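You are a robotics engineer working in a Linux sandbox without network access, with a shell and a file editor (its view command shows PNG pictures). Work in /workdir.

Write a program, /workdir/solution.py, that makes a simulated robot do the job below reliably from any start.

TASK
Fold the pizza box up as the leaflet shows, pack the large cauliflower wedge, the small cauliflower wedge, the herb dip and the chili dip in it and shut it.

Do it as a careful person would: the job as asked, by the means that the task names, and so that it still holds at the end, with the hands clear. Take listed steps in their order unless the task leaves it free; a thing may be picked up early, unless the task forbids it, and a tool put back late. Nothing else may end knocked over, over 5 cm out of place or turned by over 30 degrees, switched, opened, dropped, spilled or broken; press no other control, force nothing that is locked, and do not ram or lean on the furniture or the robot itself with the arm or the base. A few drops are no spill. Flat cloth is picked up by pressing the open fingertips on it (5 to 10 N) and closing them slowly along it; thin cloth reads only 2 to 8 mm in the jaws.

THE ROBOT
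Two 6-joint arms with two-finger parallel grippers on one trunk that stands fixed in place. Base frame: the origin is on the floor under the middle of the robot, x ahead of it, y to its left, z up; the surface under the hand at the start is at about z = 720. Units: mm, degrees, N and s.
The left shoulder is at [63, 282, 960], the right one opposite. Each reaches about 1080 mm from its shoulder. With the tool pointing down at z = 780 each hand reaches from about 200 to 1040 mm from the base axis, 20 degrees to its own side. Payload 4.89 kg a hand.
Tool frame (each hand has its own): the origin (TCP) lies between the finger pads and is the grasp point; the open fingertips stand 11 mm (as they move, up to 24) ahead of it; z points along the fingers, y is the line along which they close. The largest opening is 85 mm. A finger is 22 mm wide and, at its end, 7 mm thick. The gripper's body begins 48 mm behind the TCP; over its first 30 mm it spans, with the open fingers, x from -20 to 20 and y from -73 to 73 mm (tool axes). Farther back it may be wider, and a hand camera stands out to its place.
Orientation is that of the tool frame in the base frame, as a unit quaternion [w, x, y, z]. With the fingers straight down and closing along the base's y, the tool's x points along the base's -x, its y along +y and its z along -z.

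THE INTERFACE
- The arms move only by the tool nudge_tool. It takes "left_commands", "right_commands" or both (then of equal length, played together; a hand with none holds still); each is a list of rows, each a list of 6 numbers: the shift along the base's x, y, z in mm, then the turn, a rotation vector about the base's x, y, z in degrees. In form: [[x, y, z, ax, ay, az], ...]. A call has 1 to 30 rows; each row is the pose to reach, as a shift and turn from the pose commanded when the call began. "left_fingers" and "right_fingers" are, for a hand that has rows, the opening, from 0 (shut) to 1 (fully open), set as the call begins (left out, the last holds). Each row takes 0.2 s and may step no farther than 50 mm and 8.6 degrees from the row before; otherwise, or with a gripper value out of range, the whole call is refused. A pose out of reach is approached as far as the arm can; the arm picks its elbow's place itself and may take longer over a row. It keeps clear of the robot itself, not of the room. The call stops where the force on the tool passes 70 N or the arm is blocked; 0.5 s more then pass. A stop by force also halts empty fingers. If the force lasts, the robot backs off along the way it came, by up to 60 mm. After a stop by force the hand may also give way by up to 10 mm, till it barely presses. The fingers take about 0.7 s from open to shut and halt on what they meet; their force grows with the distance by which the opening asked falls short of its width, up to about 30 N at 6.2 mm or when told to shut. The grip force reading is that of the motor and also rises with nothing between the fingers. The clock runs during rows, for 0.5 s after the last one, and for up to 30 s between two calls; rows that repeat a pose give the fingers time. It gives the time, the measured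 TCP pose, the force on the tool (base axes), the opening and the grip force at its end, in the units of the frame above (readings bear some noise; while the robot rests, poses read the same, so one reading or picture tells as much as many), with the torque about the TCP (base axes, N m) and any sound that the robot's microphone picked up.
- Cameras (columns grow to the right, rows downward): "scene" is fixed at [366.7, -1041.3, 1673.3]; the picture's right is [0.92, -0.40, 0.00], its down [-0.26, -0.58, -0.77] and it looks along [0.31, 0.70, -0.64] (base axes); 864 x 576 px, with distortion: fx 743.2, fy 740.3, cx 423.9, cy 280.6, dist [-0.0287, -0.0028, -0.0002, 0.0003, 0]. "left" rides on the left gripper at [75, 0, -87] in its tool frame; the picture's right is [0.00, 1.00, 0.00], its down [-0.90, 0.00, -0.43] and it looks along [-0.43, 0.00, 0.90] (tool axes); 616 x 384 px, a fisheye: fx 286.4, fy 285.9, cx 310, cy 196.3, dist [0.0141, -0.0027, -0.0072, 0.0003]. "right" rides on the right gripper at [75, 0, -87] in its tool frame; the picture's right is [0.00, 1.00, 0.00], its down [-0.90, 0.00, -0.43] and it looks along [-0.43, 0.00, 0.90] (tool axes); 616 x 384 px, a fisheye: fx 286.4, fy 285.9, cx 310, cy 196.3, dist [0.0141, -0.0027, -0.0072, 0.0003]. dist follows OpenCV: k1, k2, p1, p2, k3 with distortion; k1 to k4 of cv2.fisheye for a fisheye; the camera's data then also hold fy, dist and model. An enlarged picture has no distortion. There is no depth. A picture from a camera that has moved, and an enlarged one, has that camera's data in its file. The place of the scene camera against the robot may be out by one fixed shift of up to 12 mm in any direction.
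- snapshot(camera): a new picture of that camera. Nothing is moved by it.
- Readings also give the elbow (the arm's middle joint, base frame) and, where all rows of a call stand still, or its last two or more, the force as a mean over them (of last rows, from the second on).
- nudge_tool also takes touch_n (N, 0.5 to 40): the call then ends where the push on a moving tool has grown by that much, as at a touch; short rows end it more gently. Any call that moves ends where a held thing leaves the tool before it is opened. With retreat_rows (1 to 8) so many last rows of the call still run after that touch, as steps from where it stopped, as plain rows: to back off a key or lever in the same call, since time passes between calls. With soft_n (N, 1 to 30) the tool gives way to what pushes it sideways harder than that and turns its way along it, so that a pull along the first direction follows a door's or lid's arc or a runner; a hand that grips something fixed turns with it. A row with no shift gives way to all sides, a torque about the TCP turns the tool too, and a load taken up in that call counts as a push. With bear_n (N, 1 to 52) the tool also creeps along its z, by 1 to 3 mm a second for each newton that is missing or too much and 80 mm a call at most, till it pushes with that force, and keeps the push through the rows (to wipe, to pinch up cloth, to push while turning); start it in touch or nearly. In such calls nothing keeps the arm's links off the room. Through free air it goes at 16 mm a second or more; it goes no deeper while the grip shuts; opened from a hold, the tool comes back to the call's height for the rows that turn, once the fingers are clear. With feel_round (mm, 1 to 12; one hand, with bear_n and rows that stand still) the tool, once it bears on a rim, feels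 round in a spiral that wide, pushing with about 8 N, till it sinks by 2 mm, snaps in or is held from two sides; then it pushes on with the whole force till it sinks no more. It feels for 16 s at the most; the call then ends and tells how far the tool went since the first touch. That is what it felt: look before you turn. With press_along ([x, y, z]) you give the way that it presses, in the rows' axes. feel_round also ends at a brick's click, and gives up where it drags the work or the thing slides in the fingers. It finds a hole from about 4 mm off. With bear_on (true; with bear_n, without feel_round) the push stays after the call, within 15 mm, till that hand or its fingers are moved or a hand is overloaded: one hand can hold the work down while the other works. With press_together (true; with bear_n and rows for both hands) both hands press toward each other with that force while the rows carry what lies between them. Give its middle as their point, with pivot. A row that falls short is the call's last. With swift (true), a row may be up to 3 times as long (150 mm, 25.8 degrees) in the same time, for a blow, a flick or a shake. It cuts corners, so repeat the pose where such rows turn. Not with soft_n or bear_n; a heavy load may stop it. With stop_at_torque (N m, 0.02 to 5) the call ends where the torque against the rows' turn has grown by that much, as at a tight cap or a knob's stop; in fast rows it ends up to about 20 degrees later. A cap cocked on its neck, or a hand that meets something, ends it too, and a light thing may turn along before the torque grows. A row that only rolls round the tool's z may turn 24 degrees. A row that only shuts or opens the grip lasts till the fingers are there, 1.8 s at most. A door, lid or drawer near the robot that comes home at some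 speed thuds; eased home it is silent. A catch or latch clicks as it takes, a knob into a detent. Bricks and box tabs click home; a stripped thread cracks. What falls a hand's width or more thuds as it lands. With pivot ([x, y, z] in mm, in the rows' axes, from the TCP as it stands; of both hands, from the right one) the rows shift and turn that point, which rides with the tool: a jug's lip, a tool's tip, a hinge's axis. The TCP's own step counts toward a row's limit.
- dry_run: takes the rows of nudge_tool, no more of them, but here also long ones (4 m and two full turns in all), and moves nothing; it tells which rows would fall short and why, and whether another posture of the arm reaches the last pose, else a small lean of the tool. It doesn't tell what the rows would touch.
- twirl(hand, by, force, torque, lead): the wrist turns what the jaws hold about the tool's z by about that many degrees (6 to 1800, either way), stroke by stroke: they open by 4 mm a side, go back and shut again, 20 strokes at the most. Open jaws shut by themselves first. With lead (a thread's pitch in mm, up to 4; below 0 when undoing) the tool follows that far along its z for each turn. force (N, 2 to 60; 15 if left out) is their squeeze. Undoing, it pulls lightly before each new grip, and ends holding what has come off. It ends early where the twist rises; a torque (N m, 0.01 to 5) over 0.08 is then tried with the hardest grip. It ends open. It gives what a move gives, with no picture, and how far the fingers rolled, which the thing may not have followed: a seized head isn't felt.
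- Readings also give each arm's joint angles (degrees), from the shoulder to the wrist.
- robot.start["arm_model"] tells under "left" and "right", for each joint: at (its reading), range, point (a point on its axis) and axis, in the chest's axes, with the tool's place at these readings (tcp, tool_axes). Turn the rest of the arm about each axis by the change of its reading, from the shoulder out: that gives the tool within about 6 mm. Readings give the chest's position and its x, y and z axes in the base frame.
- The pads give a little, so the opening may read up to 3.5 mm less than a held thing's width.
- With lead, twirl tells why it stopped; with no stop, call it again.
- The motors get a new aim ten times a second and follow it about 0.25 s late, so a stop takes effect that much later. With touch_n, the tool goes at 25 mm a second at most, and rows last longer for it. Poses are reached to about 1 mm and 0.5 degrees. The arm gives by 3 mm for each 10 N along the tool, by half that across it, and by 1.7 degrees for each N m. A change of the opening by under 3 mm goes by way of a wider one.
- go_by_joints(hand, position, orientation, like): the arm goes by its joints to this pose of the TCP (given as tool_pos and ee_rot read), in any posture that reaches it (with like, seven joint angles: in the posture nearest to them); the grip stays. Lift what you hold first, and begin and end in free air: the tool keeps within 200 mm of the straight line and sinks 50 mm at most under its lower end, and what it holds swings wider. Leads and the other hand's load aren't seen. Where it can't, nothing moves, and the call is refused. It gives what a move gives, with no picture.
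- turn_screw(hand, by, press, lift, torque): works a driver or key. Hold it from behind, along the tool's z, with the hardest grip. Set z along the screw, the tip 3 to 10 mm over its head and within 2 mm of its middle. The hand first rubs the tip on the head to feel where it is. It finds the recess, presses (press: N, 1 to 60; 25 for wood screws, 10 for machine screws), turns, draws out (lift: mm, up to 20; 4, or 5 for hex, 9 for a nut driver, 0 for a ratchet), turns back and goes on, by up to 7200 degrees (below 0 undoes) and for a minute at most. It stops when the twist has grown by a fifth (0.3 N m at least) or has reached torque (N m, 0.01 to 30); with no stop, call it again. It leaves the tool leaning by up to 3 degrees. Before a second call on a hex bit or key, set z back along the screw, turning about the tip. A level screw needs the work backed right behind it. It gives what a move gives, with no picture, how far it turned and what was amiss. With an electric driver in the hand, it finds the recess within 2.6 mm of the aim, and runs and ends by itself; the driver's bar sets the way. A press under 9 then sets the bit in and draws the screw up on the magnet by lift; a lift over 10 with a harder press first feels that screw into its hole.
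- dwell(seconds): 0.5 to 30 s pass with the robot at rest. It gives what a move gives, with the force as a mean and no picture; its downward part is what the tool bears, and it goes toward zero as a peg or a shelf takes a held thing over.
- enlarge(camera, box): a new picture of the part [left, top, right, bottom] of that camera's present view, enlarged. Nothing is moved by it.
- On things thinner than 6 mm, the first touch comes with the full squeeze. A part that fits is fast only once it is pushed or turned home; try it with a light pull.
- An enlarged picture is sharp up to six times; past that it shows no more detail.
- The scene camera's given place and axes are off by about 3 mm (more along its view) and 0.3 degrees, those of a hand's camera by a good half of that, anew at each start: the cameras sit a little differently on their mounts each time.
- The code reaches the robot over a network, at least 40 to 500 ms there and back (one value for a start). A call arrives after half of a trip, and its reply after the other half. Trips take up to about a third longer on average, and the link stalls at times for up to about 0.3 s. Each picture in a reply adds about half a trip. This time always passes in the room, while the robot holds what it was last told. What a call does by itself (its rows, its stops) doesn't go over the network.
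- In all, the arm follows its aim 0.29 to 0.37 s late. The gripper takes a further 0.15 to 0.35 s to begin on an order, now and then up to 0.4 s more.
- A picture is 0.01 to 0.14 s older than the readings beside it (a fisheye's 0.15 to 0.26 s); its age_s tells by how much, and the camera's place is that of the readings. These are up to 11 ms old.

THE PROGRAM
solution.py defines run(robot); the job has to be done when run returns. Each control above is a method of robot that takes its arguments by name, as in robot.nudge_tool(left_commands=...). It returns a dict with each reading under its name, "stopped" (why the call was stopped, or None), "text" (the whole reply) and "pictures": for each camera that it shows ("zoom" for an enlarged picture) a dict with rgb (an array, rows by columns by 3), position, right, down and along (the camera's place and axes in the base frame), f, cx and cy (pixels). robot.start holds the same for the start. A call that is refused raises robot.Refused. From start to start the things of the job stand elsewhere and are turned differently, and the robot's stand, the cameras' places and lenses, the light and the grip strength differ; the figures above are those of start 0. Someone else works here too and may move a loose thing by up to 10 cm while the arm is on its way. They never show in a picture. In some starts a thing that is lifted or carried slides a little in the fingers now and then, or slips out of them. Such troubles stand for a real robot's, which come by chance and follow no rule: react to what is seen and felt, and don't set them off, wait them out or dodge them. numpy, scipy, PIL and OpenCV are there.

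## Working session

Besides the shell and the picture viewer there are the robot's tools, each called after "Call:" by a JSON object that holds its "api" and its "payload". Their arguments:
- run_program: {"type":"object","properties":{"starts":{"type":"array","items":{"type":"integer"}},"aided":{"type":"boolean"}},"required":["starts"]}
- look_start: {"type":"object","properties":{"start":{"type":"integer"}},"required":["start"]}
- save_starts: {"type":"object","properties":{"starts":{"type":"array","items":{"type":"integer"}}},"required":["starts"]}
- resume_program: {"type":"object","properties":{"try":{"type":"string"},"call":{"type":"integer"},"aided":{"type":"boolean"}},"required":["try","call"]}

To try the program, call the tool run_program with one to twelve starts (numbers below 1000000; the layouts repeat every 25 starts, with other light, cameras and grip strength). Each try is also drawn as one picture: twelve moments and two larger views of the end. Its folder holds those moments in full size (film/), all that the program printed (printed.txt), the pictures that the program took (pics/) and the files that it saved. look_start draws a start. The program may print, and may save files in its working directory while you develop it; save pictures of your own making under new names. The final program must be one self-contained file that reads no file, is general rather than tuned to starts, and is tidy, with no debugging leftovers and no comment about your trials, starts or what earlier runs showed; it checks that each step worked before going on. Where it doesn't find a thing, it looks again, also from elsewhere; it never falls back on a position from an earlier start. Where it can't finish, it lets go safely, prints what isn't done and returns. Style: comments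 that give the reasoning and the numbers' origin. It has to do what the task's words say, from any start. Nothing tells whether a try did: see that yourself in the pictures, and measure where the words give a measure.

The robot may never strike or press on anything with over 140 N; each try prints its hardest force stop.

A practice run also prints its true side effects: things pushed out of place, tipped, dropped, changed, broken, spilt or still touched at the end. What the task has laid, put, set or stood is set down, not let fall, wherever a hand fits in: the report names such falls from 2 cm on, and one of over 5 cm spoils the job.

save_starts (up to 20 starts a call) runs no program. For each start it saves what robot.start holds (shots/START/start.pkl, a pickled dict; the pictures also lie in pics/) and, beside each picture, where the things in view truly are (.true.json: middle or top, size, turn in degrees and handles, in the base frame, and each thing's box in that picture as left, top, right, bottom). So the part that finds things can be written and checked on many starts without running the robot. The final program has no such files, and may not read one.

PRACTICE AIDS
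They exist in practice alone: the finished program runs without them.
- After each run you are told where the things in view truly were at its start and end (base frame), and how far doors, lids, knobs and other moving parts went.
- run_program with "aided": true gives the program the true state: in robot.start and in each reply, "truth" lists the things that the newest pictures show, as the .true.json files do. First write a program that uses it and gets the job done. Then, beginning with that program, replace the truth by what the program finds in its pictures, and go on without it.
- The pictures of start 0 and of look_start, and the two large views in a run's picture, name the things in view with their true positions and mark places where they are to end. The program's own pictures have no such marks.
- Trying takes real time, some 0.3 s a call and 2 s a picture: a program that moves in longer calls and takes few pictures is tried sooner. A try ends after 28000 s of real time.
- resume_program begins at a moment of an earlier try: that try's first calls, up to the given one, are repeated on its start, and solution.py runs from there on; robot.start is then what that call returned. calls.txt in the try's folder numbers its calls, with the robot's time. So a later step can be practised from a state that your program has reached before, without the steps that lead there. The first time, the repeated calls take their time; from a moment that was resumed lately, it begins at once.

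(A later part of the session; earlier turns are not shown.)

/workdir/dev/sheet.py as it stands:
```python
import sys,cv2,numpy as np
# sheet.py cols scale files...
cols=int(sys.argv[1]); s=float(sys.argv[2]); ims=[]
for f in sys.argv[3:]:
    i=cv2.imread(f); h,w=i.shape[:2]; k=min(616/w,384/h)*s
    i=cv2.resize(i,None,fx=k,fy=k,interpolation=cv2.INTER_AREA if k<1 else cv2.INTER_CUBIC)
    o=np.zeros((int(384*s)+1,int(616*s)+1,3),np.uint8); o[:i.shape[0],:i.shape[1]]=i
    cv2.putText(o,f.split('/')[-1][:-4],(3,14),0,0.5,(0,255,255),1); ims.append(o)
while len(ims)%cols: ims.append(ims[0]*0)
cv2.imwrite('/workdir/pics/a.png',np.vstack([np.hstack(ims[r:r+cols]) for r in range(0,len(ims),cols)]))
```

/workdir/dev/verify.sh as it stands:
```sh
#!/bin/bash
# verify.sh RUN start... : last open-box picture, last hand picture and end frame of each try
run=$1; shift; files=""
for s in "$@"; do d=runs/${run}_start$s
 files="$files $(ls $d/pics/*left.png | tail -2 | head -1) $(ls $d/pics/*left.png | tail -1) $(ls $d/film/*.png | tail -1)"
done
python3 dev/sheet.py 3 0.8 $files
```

View /workdir/pics/v1.png

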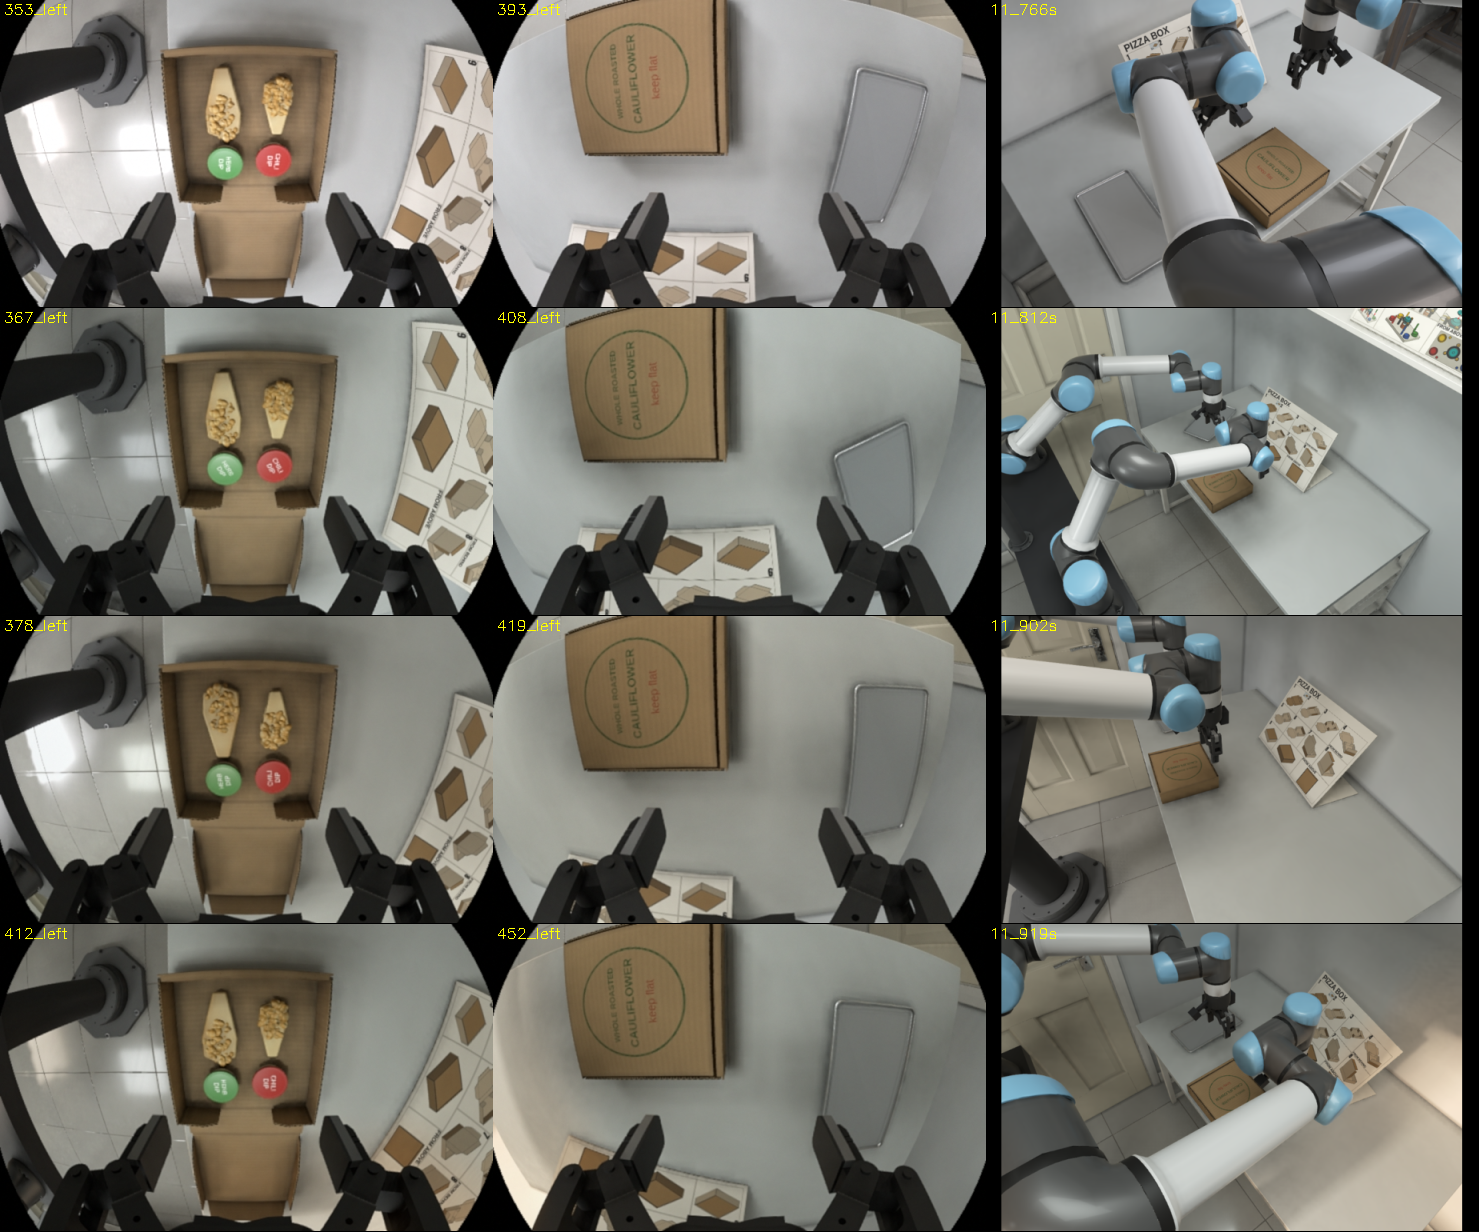

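View /workdir/pics/v2.png

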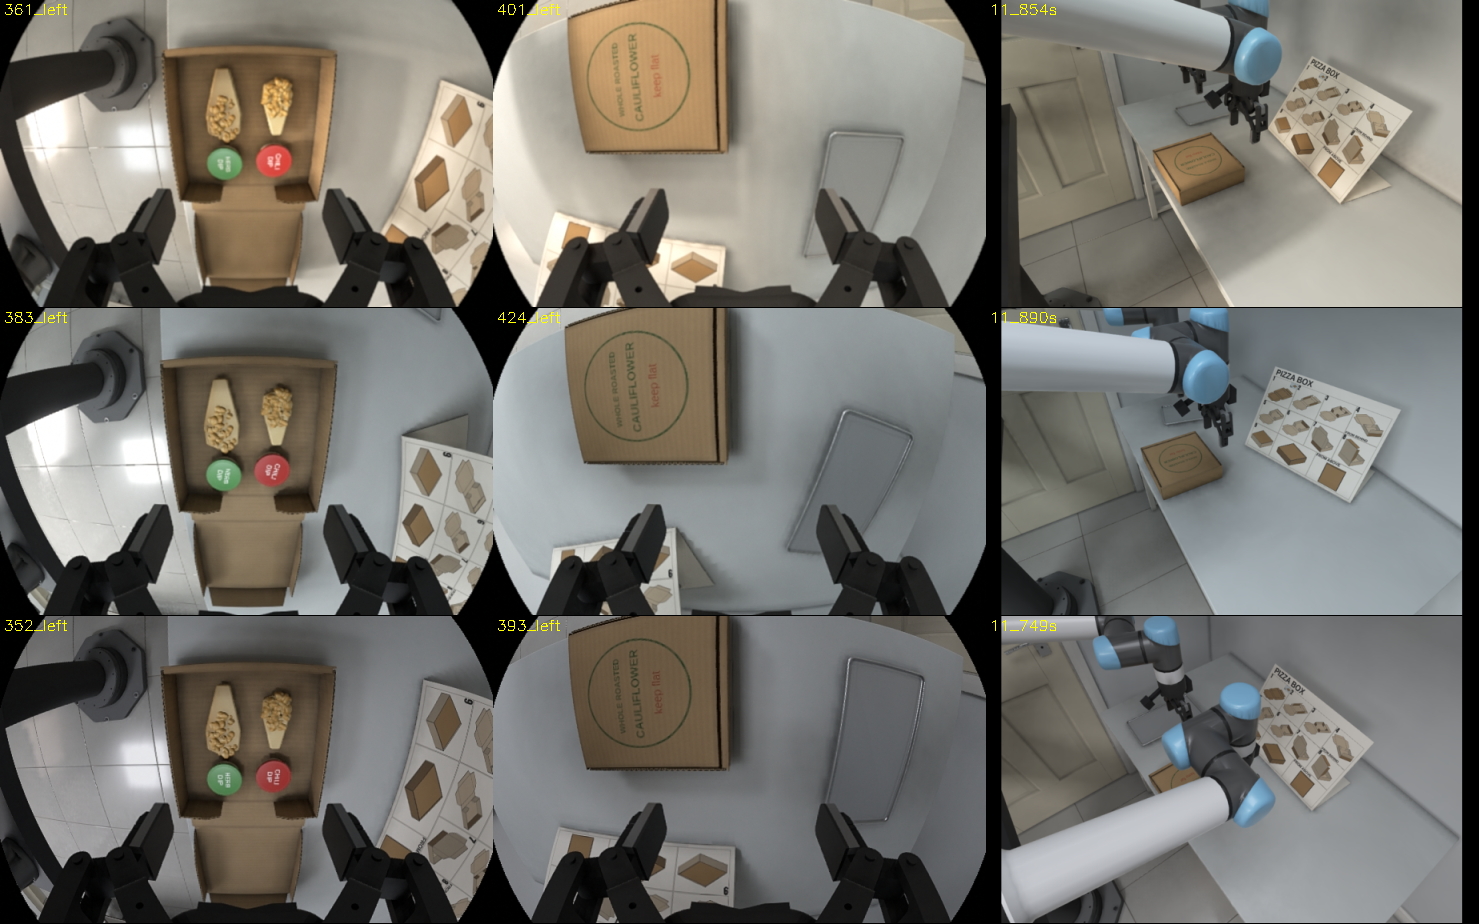

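Call:
{"api": "run_program", "payload": {"starts": [19,20,21,22,23,24]}}

```text
start 19: the program ran to its end; ended at 446 s after 171 calls; force stops 0; side effects: none; picture: runs/065_start19/film.png
truly, at the start (base frame, mm): pizza box middle [814.0, -38.0, 721.0], turned 174.0 degrees; large cauliflower wedge middle [979.0, 245.0, 734.0], turned -110.0 degrees; pizza box inside top [814.0, -40.0, 723.0], turned 174.0 degrees; small cauliflower wedge middle [1061.0, 212.0, 734.0], turned 70.0 degrees; herb dip middle [904.0, 315.0, 734.0], turned -110.0 degrees; chili dip middle [876.0, 239.0, 734.0], turned -110.0 degrees; door lever middle [539.0, 622.0, 1021.0], turned to -0.0 degrees (shut 0.0, open 40.0); pizza box right back ear middle [671.0, -156.0, 721.0], turned to 0.0 degrees (shut 90.0, open 0.0); pizza box right side middle [686.0, -24.0, 721.0], turned to 0.0 degrees (shut 90.0, open 0.0); pizza box right lid wing middle [666.0, -290.0, 721.0], turned to 0.0 degrees (shut 90.0, open 0.0); pizza box back wall middle [799.0, -172.0, 721.0], turned to -0.0 degrees (shut 90.0, open 0.0); pizza box right front ear middle [701.0, 108.0, 721.0], turned to -0.0 degrees (shut 90.0, open 0.0); door middle [250.0, 622.0, 999.0], turned to 0.0 degrees (shut 0.0, open 100.0); pizza box lid middle [785.0, -300.0, 721.0], turned to 0.0 degrees (shut 90.0, open 0.0)
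truly, at the end (base frame, mm): pizza box middle [721.0, -75.0, 722.0], turned -180.0 degrees; large cauliflower wedge middle [979.0, 245.0, 734.0], turned -110.0 degrees; pizza box inside top [721.0, -77.0, 723.0], turned -180.0 degrees; small cauliflower wedge middle [1061.0, 212.0, 734.0], turned 70.0 degrees; herb dip middle [904.0, 315.0, 734.0], turned -110.0 degrees; chili dip middle [876.0, 239.0, 734.0], turned -110.0 degrees; pizza box back wall middle [721.0, -209.0, 722.0], turned to -0.0 degrees (shut 90.0, open 0.0); pizza box lid middle [721.0, -338.0, 721.0], turned to 0.0 degrees (shut 90.0, open 0.0); pizza box left back ear middle [793.0, -180.0, 749.0], turned to 85.9 degrees (shut 90.0, open 0.0); pizza box right back ear middle [649.0, -180.0, 749.0], turned to 85.9 degrees (shut 90.0, open 0.0); pizza box left lid wing middle [840.0, -342.0, 722.0], turned to 0.2 degrees (shut 90.0, open 0.0); pizza box right lid wing middle [602.0, -342.0, 722.0], turned to 0.2 degrees (shut 90.0, open 0.0); pizza box lid flap middle [721.0, -457.0, 737.0], turned to 41.8 degrees (shut 90.0, open 0.0); pizza box left side middle [823.0, -75.0, 749.0], turned to 89.8 degrees (shut 90.0, open 0.0); pizza box right side middle [619.0, -75.0, 749.0], turned to 89.8 degrees (shut 90.0, open 0.0); pizza box wall top middle [721.0, 29.0, 776.0], turned to 94.8 degrees (shut 90.0, open 0.0)
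truly, parts that move: door lever turns from 0 (shut) to 40 (open) degrees: -0 at the start, -0 to -0 on the way, -0 at the end; pizza box right back ear turns from 90 (shut) to 0 (open) degrees: 0 at the start, -27.9 to 146.2 on the way, 85.9 at the end; pizza box right side turns from 90 (shut) to 0 (open) degrees: 0 at the start, 0 to 146.8 on the way, 89.8 at the end; pizza box right lid wing turns from 90 (shut) to 0 (open) degrees: 0 at the start, 0 to 0.3 on the way, 0.2 at the end; pizza box back wall turns from 90 (shut) to 0 (open) degrees: -0 at the start, -1.5 to 0.3 on the way, -0 at the end; pizza box right front ear turns from 90 (shut) to 0 (open) degrees: -0 at the start, -27.9 to 146.7 on the way, 89.6 at the end; door turns from 0 (shut) to 100 (open) degrees: 0 at the start, 0 to 0 on the way, 0 at the end; pizza box lid turns from 90 (shut) to 0 (open) degrees: 0 at the start, -0.2 to 0.2 on the way, 0 at the end
Could not raise the back wall: a pose is out of reach.
Could not raise the back wall: a pose is out of reach.
Could not raise the back wall: a pose is out of reach.
Could not raise the back wall: a pose is out of reach.
Not done: raise the back wall; fold the lid's wings and flap; pack the large cauliflower wedge; pack the small cauliflower wedge; pack the herb dip; pack the chili dip; shut the box.

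start 20: the program ran to its end; ended at 724 s after 338 calls; force stops 0; side effects: none; picture: runs/065_start20/film.png
truly, at the start (base frame, mm): pizza box middle [756.0, 12.0, 721.0], turned 176.0 degrees; large cauliflower wedge middle [820.0, 329.0, 734.0], turned 81.0 degrees; pizza box inside top [756.0, 10.0, 723.0], turned 176.0 degrees; small cauliflower wedge middle [733.0, 345.0, 734.0], turned -99.0 degrees; herb dip middle [907.0, 275.0, 734.0], turned 81.0 degrees; chili dip middle [920.0, 356.0, 734.0], turned 81.0 degrees; door lever middle [489.0, 722.0, 1021.0], turned to -0.0 degrees (shut 0.0, open 40.0); pizza box right back ear middle [619.0, -112.0, 721.0], turned to 0.0 degrees (shut 90.0, open 0.0); pizza box right side middle [627.0, 20.0, 721.0], turned to 0.0 degrees (shut 90.0, open 0.0); pizza box right lid wing middle [620.0, -247.0, 721.0], turned to 0.0 degrees (shut 90.0, open 0.0); pizza box back wall middle [748.0, -122.0, 721.0], turned to -0.0 degrees (shut 90.0, open 0.0); pizza box lid middle [739.0, -251.0, 721.0], turned to 0.0 degrees (shut 90.0, open 0.0); pizza box right front ear middle [635.0, 152.0, 721.0], turned to -0.0 degrees (shut 90.0, open 0.0); small sheet pan middle [825.0, 330.0, 725.0], turned 81.0 degrees; pizza box front wall middle [764.0, 146.0, 721.0], turned to -0.0 degrees (shut 90.0, open 0.0)
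truly, at the end (base frame, mm): pizza box wall top middle [706.0, 33.0, 776.0], turned to 93.4 degrees (shut 90.0, open 0.0); pizza box lid flap middle [706.0, 25.0, 752.0], turned to 87.2 degrees (shut 90.0, open 0.0); pizza box front wall middle [706.0, 36.0, 749.0], turned to 89.5 degrees (shut 90.0, open 0.0); pizza box inner wall middle [706.0, 29.0, 749.0], turned to 85.9 degrees (shut 90.0, open 0.0); pizza box back wall middle [707.0, -178.0, 749.0], turned to 87.7 degrees (shut 90.0, open 0.0); pizza box lid middle [707.0, -78.0, 776.0], turned to 92.6 degrees (shut 90.0, open 0.0); pizza box left lid wing middle [802.0, -73.0, 754.0], turned to 93.3 degrees (shut 90.0, open 0.0); pizza box left side middle [808.0, -70.0, 749.0], turned to 89.6 degrees (shut 90.0, open 0.0); pizza box right lid wing middle [611.0, -75.0, 754.0], turned to 93.9 degrees (shut 90.0, open 0.0); pizza box right side middle [605.0, -71.0, 749.0], turned to 89.6 degrees (shut 90.0, open 0.0); small sheet pan middle [825.0, 330.0, 725.0], turned 81.0 degrees; pizza box leaflet middle [1142.0, -57.0, 853.0], turned -87.0 degrees
truly, parts that move: door lever turns from 0 (shut) to 40 (open) degrees: -0 at the start, -0 to -0 on the way, -0 at the end; pizza box right back ear turns from 90 (shut) to 0 (open) degrees: 0 at the start, -27.4 to 146.3 on the way, 89.5 at the end; pizza box right side turns from 90 (shut) to 0 (open) degrees: 0 at the start, 0 to 146.2 on the way, 89.6 at the end; pizza box right lid wing turns from 90 (shut) to 0 (open) degrees: 0 at the start, 0 to 159.8 on the way, 93.9 at the end; pizza box back wall turns from 90 (shut) to 0 (open) degrees: -0 at the start, -2.1 to 90.5 on the way, 87.7 at the end; pizza box lid turns from 90 (shut) to 0 (open)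 degrees: 0 at the start, -0.2 to 92.6 on the way, 92.6 at the end; pizza box right front ear turns from 90 (shut) to 0 (open) degrees: -0 at the start, -27.5 to 146.1 on the way, 89.6 at the end; pizza box front wall turns from 90 (shut) to 0 (open) degrees: -0 at the start, -0 to 90.6 on the way, 89.5 at the end
The box is folded, packed and shut.

start 21: the program ran to its end; ended at 766 s after 372 calls; force stops 0; side effects: none; picture: runs/065_start21/film.png
truly, at the start (base frame, mm): pizza box middle [767.0, -39.0, 721.0], turned -166.0 degrees; large cauliflower wedge middle [842.0, 282.0, 734.0], turned -89.0 degrees; pizza box inside top [767.0, -40.0, 723.0], turned -166.0 degrees; small cauliflower wedge middle [930.0, 281.0, 734.0], turned 91.0 degrees; herb dip middle [747.0, 320.0, 734.0], turned -89.0 degrees; chili dip middle [748.0, 238.0, 734.0], turned -89.0 degrees; door lever middle [489.0, 672.0, 1021.0], turned to -0.0 degrees (shut 0.0, open 40.0); pizza box right back ear middle [673.0, -198.0, 721.0], turned to 0.0 degrees (shut 90.0, open 0.0); pizza box right side middle [641.0, -69.0, 721.0], turned to 0.0 degrees (shut 90.0, open 0.0); pizza box right lid wing middle [715.0, -326.0, 721.0], turned to 0.0 degrees (shut 90.0, open 0.0); pizza box back wall middle [799.0, -169.0, 721.0], turned to -0.0 degrees (shut 90.0, open 0.0); pizza box lid middle [829.0, -294.0, 721.0], turned to 0.0 degrees (shut 90.0, open 0.0); pizza box right front ear middle [610.0, 60.0, 721.0], turned to -0.0 degrees (shut 90.0, open 0.0); pizza box front wall middle [735.0, 92.0, 721.0], turned to -0.0 degrees (shut 90.0, open 0.0); pizza box left back ear middle [924.0, -137.0, 721.0], turned to 0.0 degrees (shut 90.0, open 0.0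); pizza box wall top middle [728.0, 122.0, 721.0], turned to -0.0 degrees (shut 90.0, open 0.0)
truly, at the end (base frame, mm): pizza box middle [707.0, -74.0, 721.0], turned -180.0 degrees; pizza box inside top [707.0, -76.0, 723.0], turned -180.0 degrees; pizza box wall top middle [707.0, 30.0, 776.0], turned to 93.8 degrees (shut 90.0, open 0.0); pizza box lid flap middle [707.0, 21.0, 751.0], turned to 87.0 degrees (shut 90.0, open 0.0); pizza box front wall middle [707.0, 33.0, 749.0], turned to 89.5 degrees (shut 90.0, open 0.0); pizza box inner wall middle [707.0, 26.0, 749.0], turned to 85.4 degrees (shut 90.0, open 0.0); pizza box back wall middle [707.0, -182.0, 749.0], turned to 87.7 degrees (shut 90.0, open 0.0); pizza box lid middle [707.0, -81.0, 776.0], turned to 92.8 degrees (shut 90.0, open 0.0); pizza box left lid wing middle [803.0, -78.0, 754.0], turned to 93.4 degrees (shut 90.0, open 0.0); pizza box left side middle [809.0, -74.0, 749.0], turned to 89.7 degrees (shut 90.0, open 0.0); pizza box right lid wing middle [611.0, -78.0, 754.0], turned to 92.5 degrees (shut 90.0, open 0.0); pizza box right side middle [605.0, -74.0, 749.0], turned to 89.7 degrees (shut 90.0, open 0.0); small sheet pan middle [837.0, 281.0, 725.0], turned -89.0 degrees; pizza box leaflet middle [1117.0, -213.0, 853.0], turned -74.0 degrees
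truly, parts that move: door lever turns from 0 (shut) to 40 (open) degrees: -0 at the start, -0 to -0 on the way, -0 at the end; pizza box right back ear turns from 90 (shut) to 0 (open) degrees: 0 at the start, -28.5 to 145.7 on the way, 89.5 at the end; pizza box right side turns from 90 (shut) to 0 (open) degrees: 0 at the start, 0 to 147.1 on the way, 89.7 at the end; pizza box right lid wing turns from 90 (shut) to 0 (open) degrees: 0 at the start, 0 to 157.1 on the way, 92.5 at the end; pizza box back wall turns from 90 (shut) to 0 (open) degrees: -0 at the start, -1.7 to 90.5 on the way, 87.7 at the end; pizza box lid turns from 90 (shut) to 0 (open) degrees: 0 at the start, -0.2 to 92.8 on the way, 92.8 at the end; pizza box right front ear turns from 90 (shut) to 0 (open) degrees: -0 at the start, -28.6 to 146.9 on the way, 89.6 at the end; pizza box front wall turns from 90 (shut) to 0 (open) degrees: -0 at the start, -0 to 90.6 on the way, 89.5 at the end
The box is folded, packed and shut.

start 22: the program ran to its end; ended at 750 s after 349 calls; force stops 0; side effects: none; picture: runs/065_start22/film.png
truly, at the start (base frame, mm): pizza box middle [734.0, -99.0, 721.0], turned -179.0 degrees; large cauliflower wedge middle [765.0, 221.0, 734.0], turned -96.0 degrees; pizza box inside top [734.0, -101.0, 723.0], turned -179.0 degrees; small cauliflower wedge middle [853.0, 211.0, 734.0], turned 84.0 degrees; herb dip middle [675.0, 270.0, 734.0], turned -96.0 degrees; chili dip middle [667.0, 189.0, 734.0], turned -96.0 degrees; small sheet pan middle [760.0, 221.0, 725.0], turned -96.0 degrees; pizza box right side middle [605.0, -102.0, 721.0], turned to 0.0 degrees (shut 90.0, open 0.0); pizza box right back ear middle [608.0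, -234.0, 721.0], turned to 0.0 degrees (shut 90.0, open 0.0); pizza box right front ear middle [603.0, 31.0, 721.0], turned to -0.0 degrees (shut 90.0, open 0.0); pizza box back wall middle [737.0, -234.0, 721.0], turned to -0.0 degrees (shut 90.0, open 0.0); pizza box right lid wing middle [621.0, -369.0, 721.0], turned to 0.0 degrees (shut 90.0, open 0.0); pizza box inner wall middle [730.0, 96.0, 721.0], turned to 0.0 degrees (shut 90.0, open 0.0); pizza box front wall middle [732.0, 35.0, 721.0], turned to -0.0 degrees (shut 90.0, open 0.0); pizza box wall top middle [731.0, 66.0, 721.0], turned to -0.0 degrees (shut 90.0, open 0.0); pizza box lid middle [740.0, -363.0, 721.0], turned to 0.0 degrees (shut 90.0, open 0.0)
truly, at the end (base frame, mm): pizza box wall top middle [705.0, -24.0, 776.0], turned to 94.4 degrees (shut 90.0, open 0.0); pizza box lid flap middle [705.0, -32.0, 752.0], turned to 87.2 degrees (shut 90.0, open 0.0); pizza box front wall middle [705.0, -20.0, 749.0], turned to 89.5 degrees (shut 90.0, open 0.0); pizza box inner wall middle [705.0, -27.0, 749.0], turned to 84.8 degrees (shut 90.0, open 0.0); pizza box back wall middle [704.0, -235.0, 749.0], turned to 87.7 degrees (shut 90.0, open 0.0); pizza box lid middle [704.0, -134.0, 776.0], turned to 92.5 degrees (shut 90.0, open 0.0); pizza box left lid wing middle [800.0, -131.0, 754.0], turned to 94.3 degrees (shut 90.0, open 0.0); pizza box left side middle [806.0, -128.0, 749.0], turned to 89.7 degrees (shut 90.0, open 0.0); pizza box right lid wing middle [609.0, -130.0, 754.0], turned to 93.5 degrees (shut 90.0, open 0.0); pizza box right side middle [603.0, -126.0, 749.0], turned to 89.7 degrees (shut 90.0, open 0.0); small sheet pan middle [760.0, 221.0, 725.0], turned -96.0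 degrees; pizza box leaflet middle [1079.0, -89.0, 853.0], turned -84.0 degrees
truly, parts that move: pizza box right side turns from 90 (shut) to 0 (open) degrees: 0 at the start, 0 to 146.6 on the way, 89.7 at the end; pizza box right back ear turns from 90 (shut) to 0 (open) degrees: 0 at the start, -27.9 to 147.9 on the way, 89.5 at the end; pizza box right front ear turns from 90 (shut) to 0 (open) degrees: -0 at the start, -27.9 to 145.9 on the way, 89.6 at the end; pizza box back wall turns from 90 (shut) to 0 (open) degrees: -0 at the start, -1.5 to 90.5 on the way, 87.7 at the end; pizza box right lid wing turns from 90 (shut) to 0 (open) degrees: 0 at the start, 0 to 158.8 on the way, 93.5 at the end; pizza box inner wall turns from 90 (shut) to 0 (open) degrees: 0 at the start, 0 to 107.9 on the way, 84.8 at the end; pizza box front wall turns from 90 (shut) to 0 (open) degrees: -0 at the start, -0.1 to 90.5 on the way, 89.5 at the end; pizza box wall top turns from 90 (shut) to 0 (open) degrees: -0 at the start, -0 to 98.1 on the way, 94.4 at the end
The box is folded, packed and shut.

start 23: the program ran to its end; ended at 765 s after 347 calls; force stops 0; side effects: none; picture: runs/065_start23/film.png
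truly, at the start (base frame, mm): pizza box middle [730.0, -117.0, 721.0], turned 180.0 degrees; large cauliflower wedge middle [804.0, 267.0, 734.0], turned 112.0 degrees; pizza box inside top [730.0, -119.0, 723.0], turned 180.0 degrees; small cauliflower wedge middle [722.0, 236.0, 734.0], turned -68.0 degrees; herb dip middle [907.0, 265.0, 734.0], turned 112.0 degrees; chili dip middle [877.0, 341.0, 734.0], turned 112.0 degrees; pizza box right side middle [601.0, -116.0, 721.0], turned to 0.0 degrees (shut 90.0, open 0.0); pizza box right front ear middle [602.0, 16.0, 721.0], turned to -0.0 degrees (shut 90.0, open 0.0); door lever middle [439.0, 622.0, 1021.0], turned to -0.0 degrees (shut 0.0, open 40.0); pizza box right back ear middle [600.0, -249.0, 721.0], turned to 0.0 degrees (shut 90.0, open 0.0); pizza box front wall middle [731.0, 17.0, 721.0], turned to -0.0 degrees (shut 90.0, open 0.0); pizza box wall top middle [732.0, 48.0, 721.0], turned to -0.0 degrees (shut 90.0, open 0.0); pizza box back wall middle [729.0, -252.0, 721.0], turned to -0.0 degrees (shut 90.0, open 0.0); pizza box inner wall middle [732.0, 78.0, 721.0], turned to 0.0 degrees (shut 90.0, open 0.0); pizza box right lid wing middle [609.0, -383.0, 721.0], turned to 0.0 degrees (shut 90.0, open 0.0); pizza box left side middle [859.0, -118.0, 721.0], turned to 0.0 degrees (shut 90.0, open 0.0)
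truly, at the end (base frame, mm): pizza box wall top middle [659.0, -31.0, 776.0], turned to 93.2 degrees (shut 90.0, open 0.0); pizza box lid flap middle [659.0, -39.0, 752.0], turned to 87.1 degrees (shut 90.0, open 0.0); pizza box front wall middle [659.0, -27.0, 749.0], turned to 89.5 degrees (shut 90.0, open 0.0); pizza box inner wall middle [659.0, -34.0, 749.0], turned to 86.1 degrees (shut 90.0, open 0.0); pizza box back wall middle [656.0, -242.0, 749.0], turned to 87.7 degrees (shut 90.0, open 0.0); pizza box lid middle [657.0, -141.0, 776.0], turned to 92.6 degrees (shut 90.0, open 0.0); pizza box left lid wing middle [753.0, -139.0, 754.0], turned to 94.0 degrees (shut 90.0, open 0.0); pizza box left side middle [759.0, -136.0, 749.0], turned to 89.7 degrees (shut 90.0, open 0.0); pizza box right lid wing middle [562.0, -136.0, 754.0], turned to 93.9 degrees (shut 90.0, open 0.0); pizza box right side middle [556.0, -132.0, 749.0], turned to 89.7 degrees (shut 90.0, open 0.0); small sheet pan middle [809.0, 270.0, 725.0], turned 112.0 degrees; pizza box leaflet middle [1070.0, -252.0, 853.0], turned -99.0 degrees
truly, parts that move: pizza box right side turns from 90 (shut) to 0 (open) degrees: 0 at the start, 0 to 147.1 on the way, 89.7 at the end; pizza box right front ear turns from 90 (shut) to 0 (open) degrees: -0 at the start, -28.5 to 148 on the way, 89.6 at the end; door lever turns from 0 (shut) to 40 (open) degrees: -0 at the start, -0 to -0 on the way, -0 at the end; pizza box right back ear turns from 90 (shut) to 0 (open) degrees: 0 at the start, -28.4 to 146.2 on the way, 89.5 at the end; pizza box front wall turns from 90 (shut) to 0 (open) degrees: -0 at the start, -0.1 to 90.5 on the way, 89.5 at the end; pizza box wall top turns from 90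 (shut) to 0 (open) degrees: -0 at the start, -0 to 97.8 on the way, 93.2 at the end; pizza box back wall turns from 90 (shut) to 0 (open) degrees: -0 at the start, -1.9 to 90.5 on the way, 87.7 at the end; pizza box inner wall turns from 90 (shut) to 0 (open) degrees: 0 at the start, 0 to 108.2 on the way, 86.1 at the end
The box is folded, packed and shut.

start 24: the program ran to its end; ended at 802 s after 379 calls; force stops 0; side effects: none; picture: runs/065_start24/film.png
truly, at the start (base frame, mm): pizza box middle [782.0, -66.0, 721.0], turned -175.0 degrees; large cauliflower wedge middle [733.0, 271.0, 734.0], turned 80.0 degrees; pizza box inside top [782.0, -68.0, 723.0], turned -175.0 degrees; small cauliflower wedge middle [647.0, 289.0, 734.0], turned -100.0 degrees; herb dip middle [819.0, 215.0, 734.0], turned 80.0 degrees; chili dip middle [834.0, 296.0, 734.0], turned 80.0 degrees; pizza box right back ear middle [666.0, -210.0, 721.0], turned to 0.0 degrees (shut 90.0, open 0.0); pizza box right side middle [653.0, -78.0, 721.0], turned to 0.0 degrees (shut 90.0, open 0.0); pizza box right lid wing middle [688.0, -343.0, 721.0], turned to 0.0 degrees (shut 90.0, open 0.0); small sheet pan middle [738.0, 272.0, 725.0], turned 80.0 degrees; pizza box back wall middle [795.0, -200.0, 721.0], turned to -0.0 degrees (shut 90.0, open 0.0); pizza box lid middle [806.0, -329.0, 721.0], turned to 0.0 degrees (shut 90.0, open 0.0); pizza box right front ear middle [641.0, 54.0, 721.0], turned to -0.0 degrees (shut 90.0, open 0.0); door middle [150.0, 622.0, 999.0], turned to 0.0 degrees (shut 0.0, open 100.0); pizza box inner wall middle [764.0, 128.0, 721.0], turned to 0.0 degrees (shut 90.0, open 0.0); pizza box left back ear middle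 [923.0, -187.0, 721.0], turned to 0.0 degrees (shut 90.0, open 0.0)
truly, at the end (base frame, mm): pizza box inside top [656.0, -98.0, 723.0], turned 180.0 degrees; pizza box wall top middle [656.0, 7.0, 776.0], turned to 94.1 degrees (shut 90.0, open 0.0); pizza box lid flap middle [656.0, -1.0, 751.0], turned to 87.0 degrees (shut 90.0, open 0.0); pizza box front wall middle [656.0, 11.0, 749.0], turned to 89.5 degrees (shut 90.0, open 0.0); pizza box inner wall middle [656.0, 4.0, 749.0], turned to 85.2 degrees (shut 90.0, open 0.0); pizza box back wall middle [656.0, -204.0, 749.0], turned to 87.7 degrees (shut 90.0, open 0.0); pizza box lid middle [656.0, -103.0, 776.0], turned to 92.8 degrees (shut 90.0, open 0.0); pizza box left lid wing middle [751.0, -100.0, 754.0], turned to 93.8 degrees (shut 90.0, open 0.0); pizza box left side middle [757.0, -96.0, 749.0], turned to 89.7 degrees (shut 90.0, open 0.0); pizza box right lid wing middle [560.0, -100.0, 754.0], turned to 93.9 degrees (shut 90.0, open 0.0); pizza box right side middle [554.0, -96.0, 749.0], turned to 89.7 degrees (shut 90.0, open 0.0); small sheet pan middle [738.0, 272.0, 725.0], turned 80.0 degrees; pizza box leaflet middle [1082.0, -181.0, 853.0], turned -98.0 degrees
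truly, parts that move: pizza box right back ear turns from 90 (shut) to 0 (open) degrees: 0 at the start, -27.9 to 147.7 on the way, 89.5 at the end; pizza box right side turns from 90 (shut) to 0 (open) degrees: 0 at the start, 0 to 146.9 on the way, 89.7 at the end; pizza box right lid wing turns from 90 (shut) to 0 (open) degrees: 0 at the start, 0 to 159.7 on the way, 93.9 at the end; pizza box back wall turns from 90 (shut) to 0 (open) degrees: -0 at the start, -1.9 to 90.5 on the way, 87.7 at the end; pizza box lid turns from 90 (shut) to 0 (open) degrees: 0 at the start, -0.2 to 92.8 on the way, 92.8 at the end; pizza box right front ear turns from 90 (shut) to 0 (open) degrees: -0 at the start, -27.9 to 148 on the way, 89.6 at the end; door turns from 0 (shut) to 100 (open) degrees: 0 at the start, 0 to 0 on the way, 0 at the end; pizza box inner wall turns from 90 (shut) to 0 (open) degrees: 0 at the start, 0 to 108.9 on the way, 85.2 at the end
The box is folded, packed and shut.
```

```bash
cd /workdir && dev/verify.sh 065 20 21 22 23 24; cp pics/a.png pics/v1.png; tail -40 runs/065_start19/calls.txt | cut -c1-260
```

```text
132 357.7 s nudge_tool
133 359.6 s nudge_tool
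134 364.3 s nudge_tool
135 366.3 s nudge_tool
136 368.5 s nudge_tool
137 371.1 s nudge_tool
138 373.3 s nudge_tool
139 378.2 s dwell
140 380.6 s nudge_tool
141 382.1 s nudge_tool
142 385.8 s nudge_tool
143 386.2 s snapshot
144 386.8 s snapshot
145 389.4 s nudge_tool
146 394.0 s nudge_tool
147 399.7 s nudge_tool
148 401.9 s nudge_tool
149 404.4 s nudge_tool
150 404.9 s snapshot
151 408.7 s nudge_tool
152 410.7 s nudge_tool
153 411.9 s nudge_tool
154 413.5 s nudge_tool
155 415.1 s nudge_tool
156 418.3 s nudge_tool
157 420.1 s nudge_tool
158 423.9 s nudge_tool
159 425.3 s nudge_tool
160 428.3 s dwell
161 430.7 s nudge_tool
162 431.9 s nudge_tool
163 434.1 s nudge_tool
164 434.5 s snapshot
165 437.6 s nudge_tool
166 439.4 s nudge_tool
167 440.8 s nudge_tool
168 442.6 s nudge_tool
169 443.8 s nudge_tool
170 445.0 s nudge_tool
171 446.1 s nudge_tool
```

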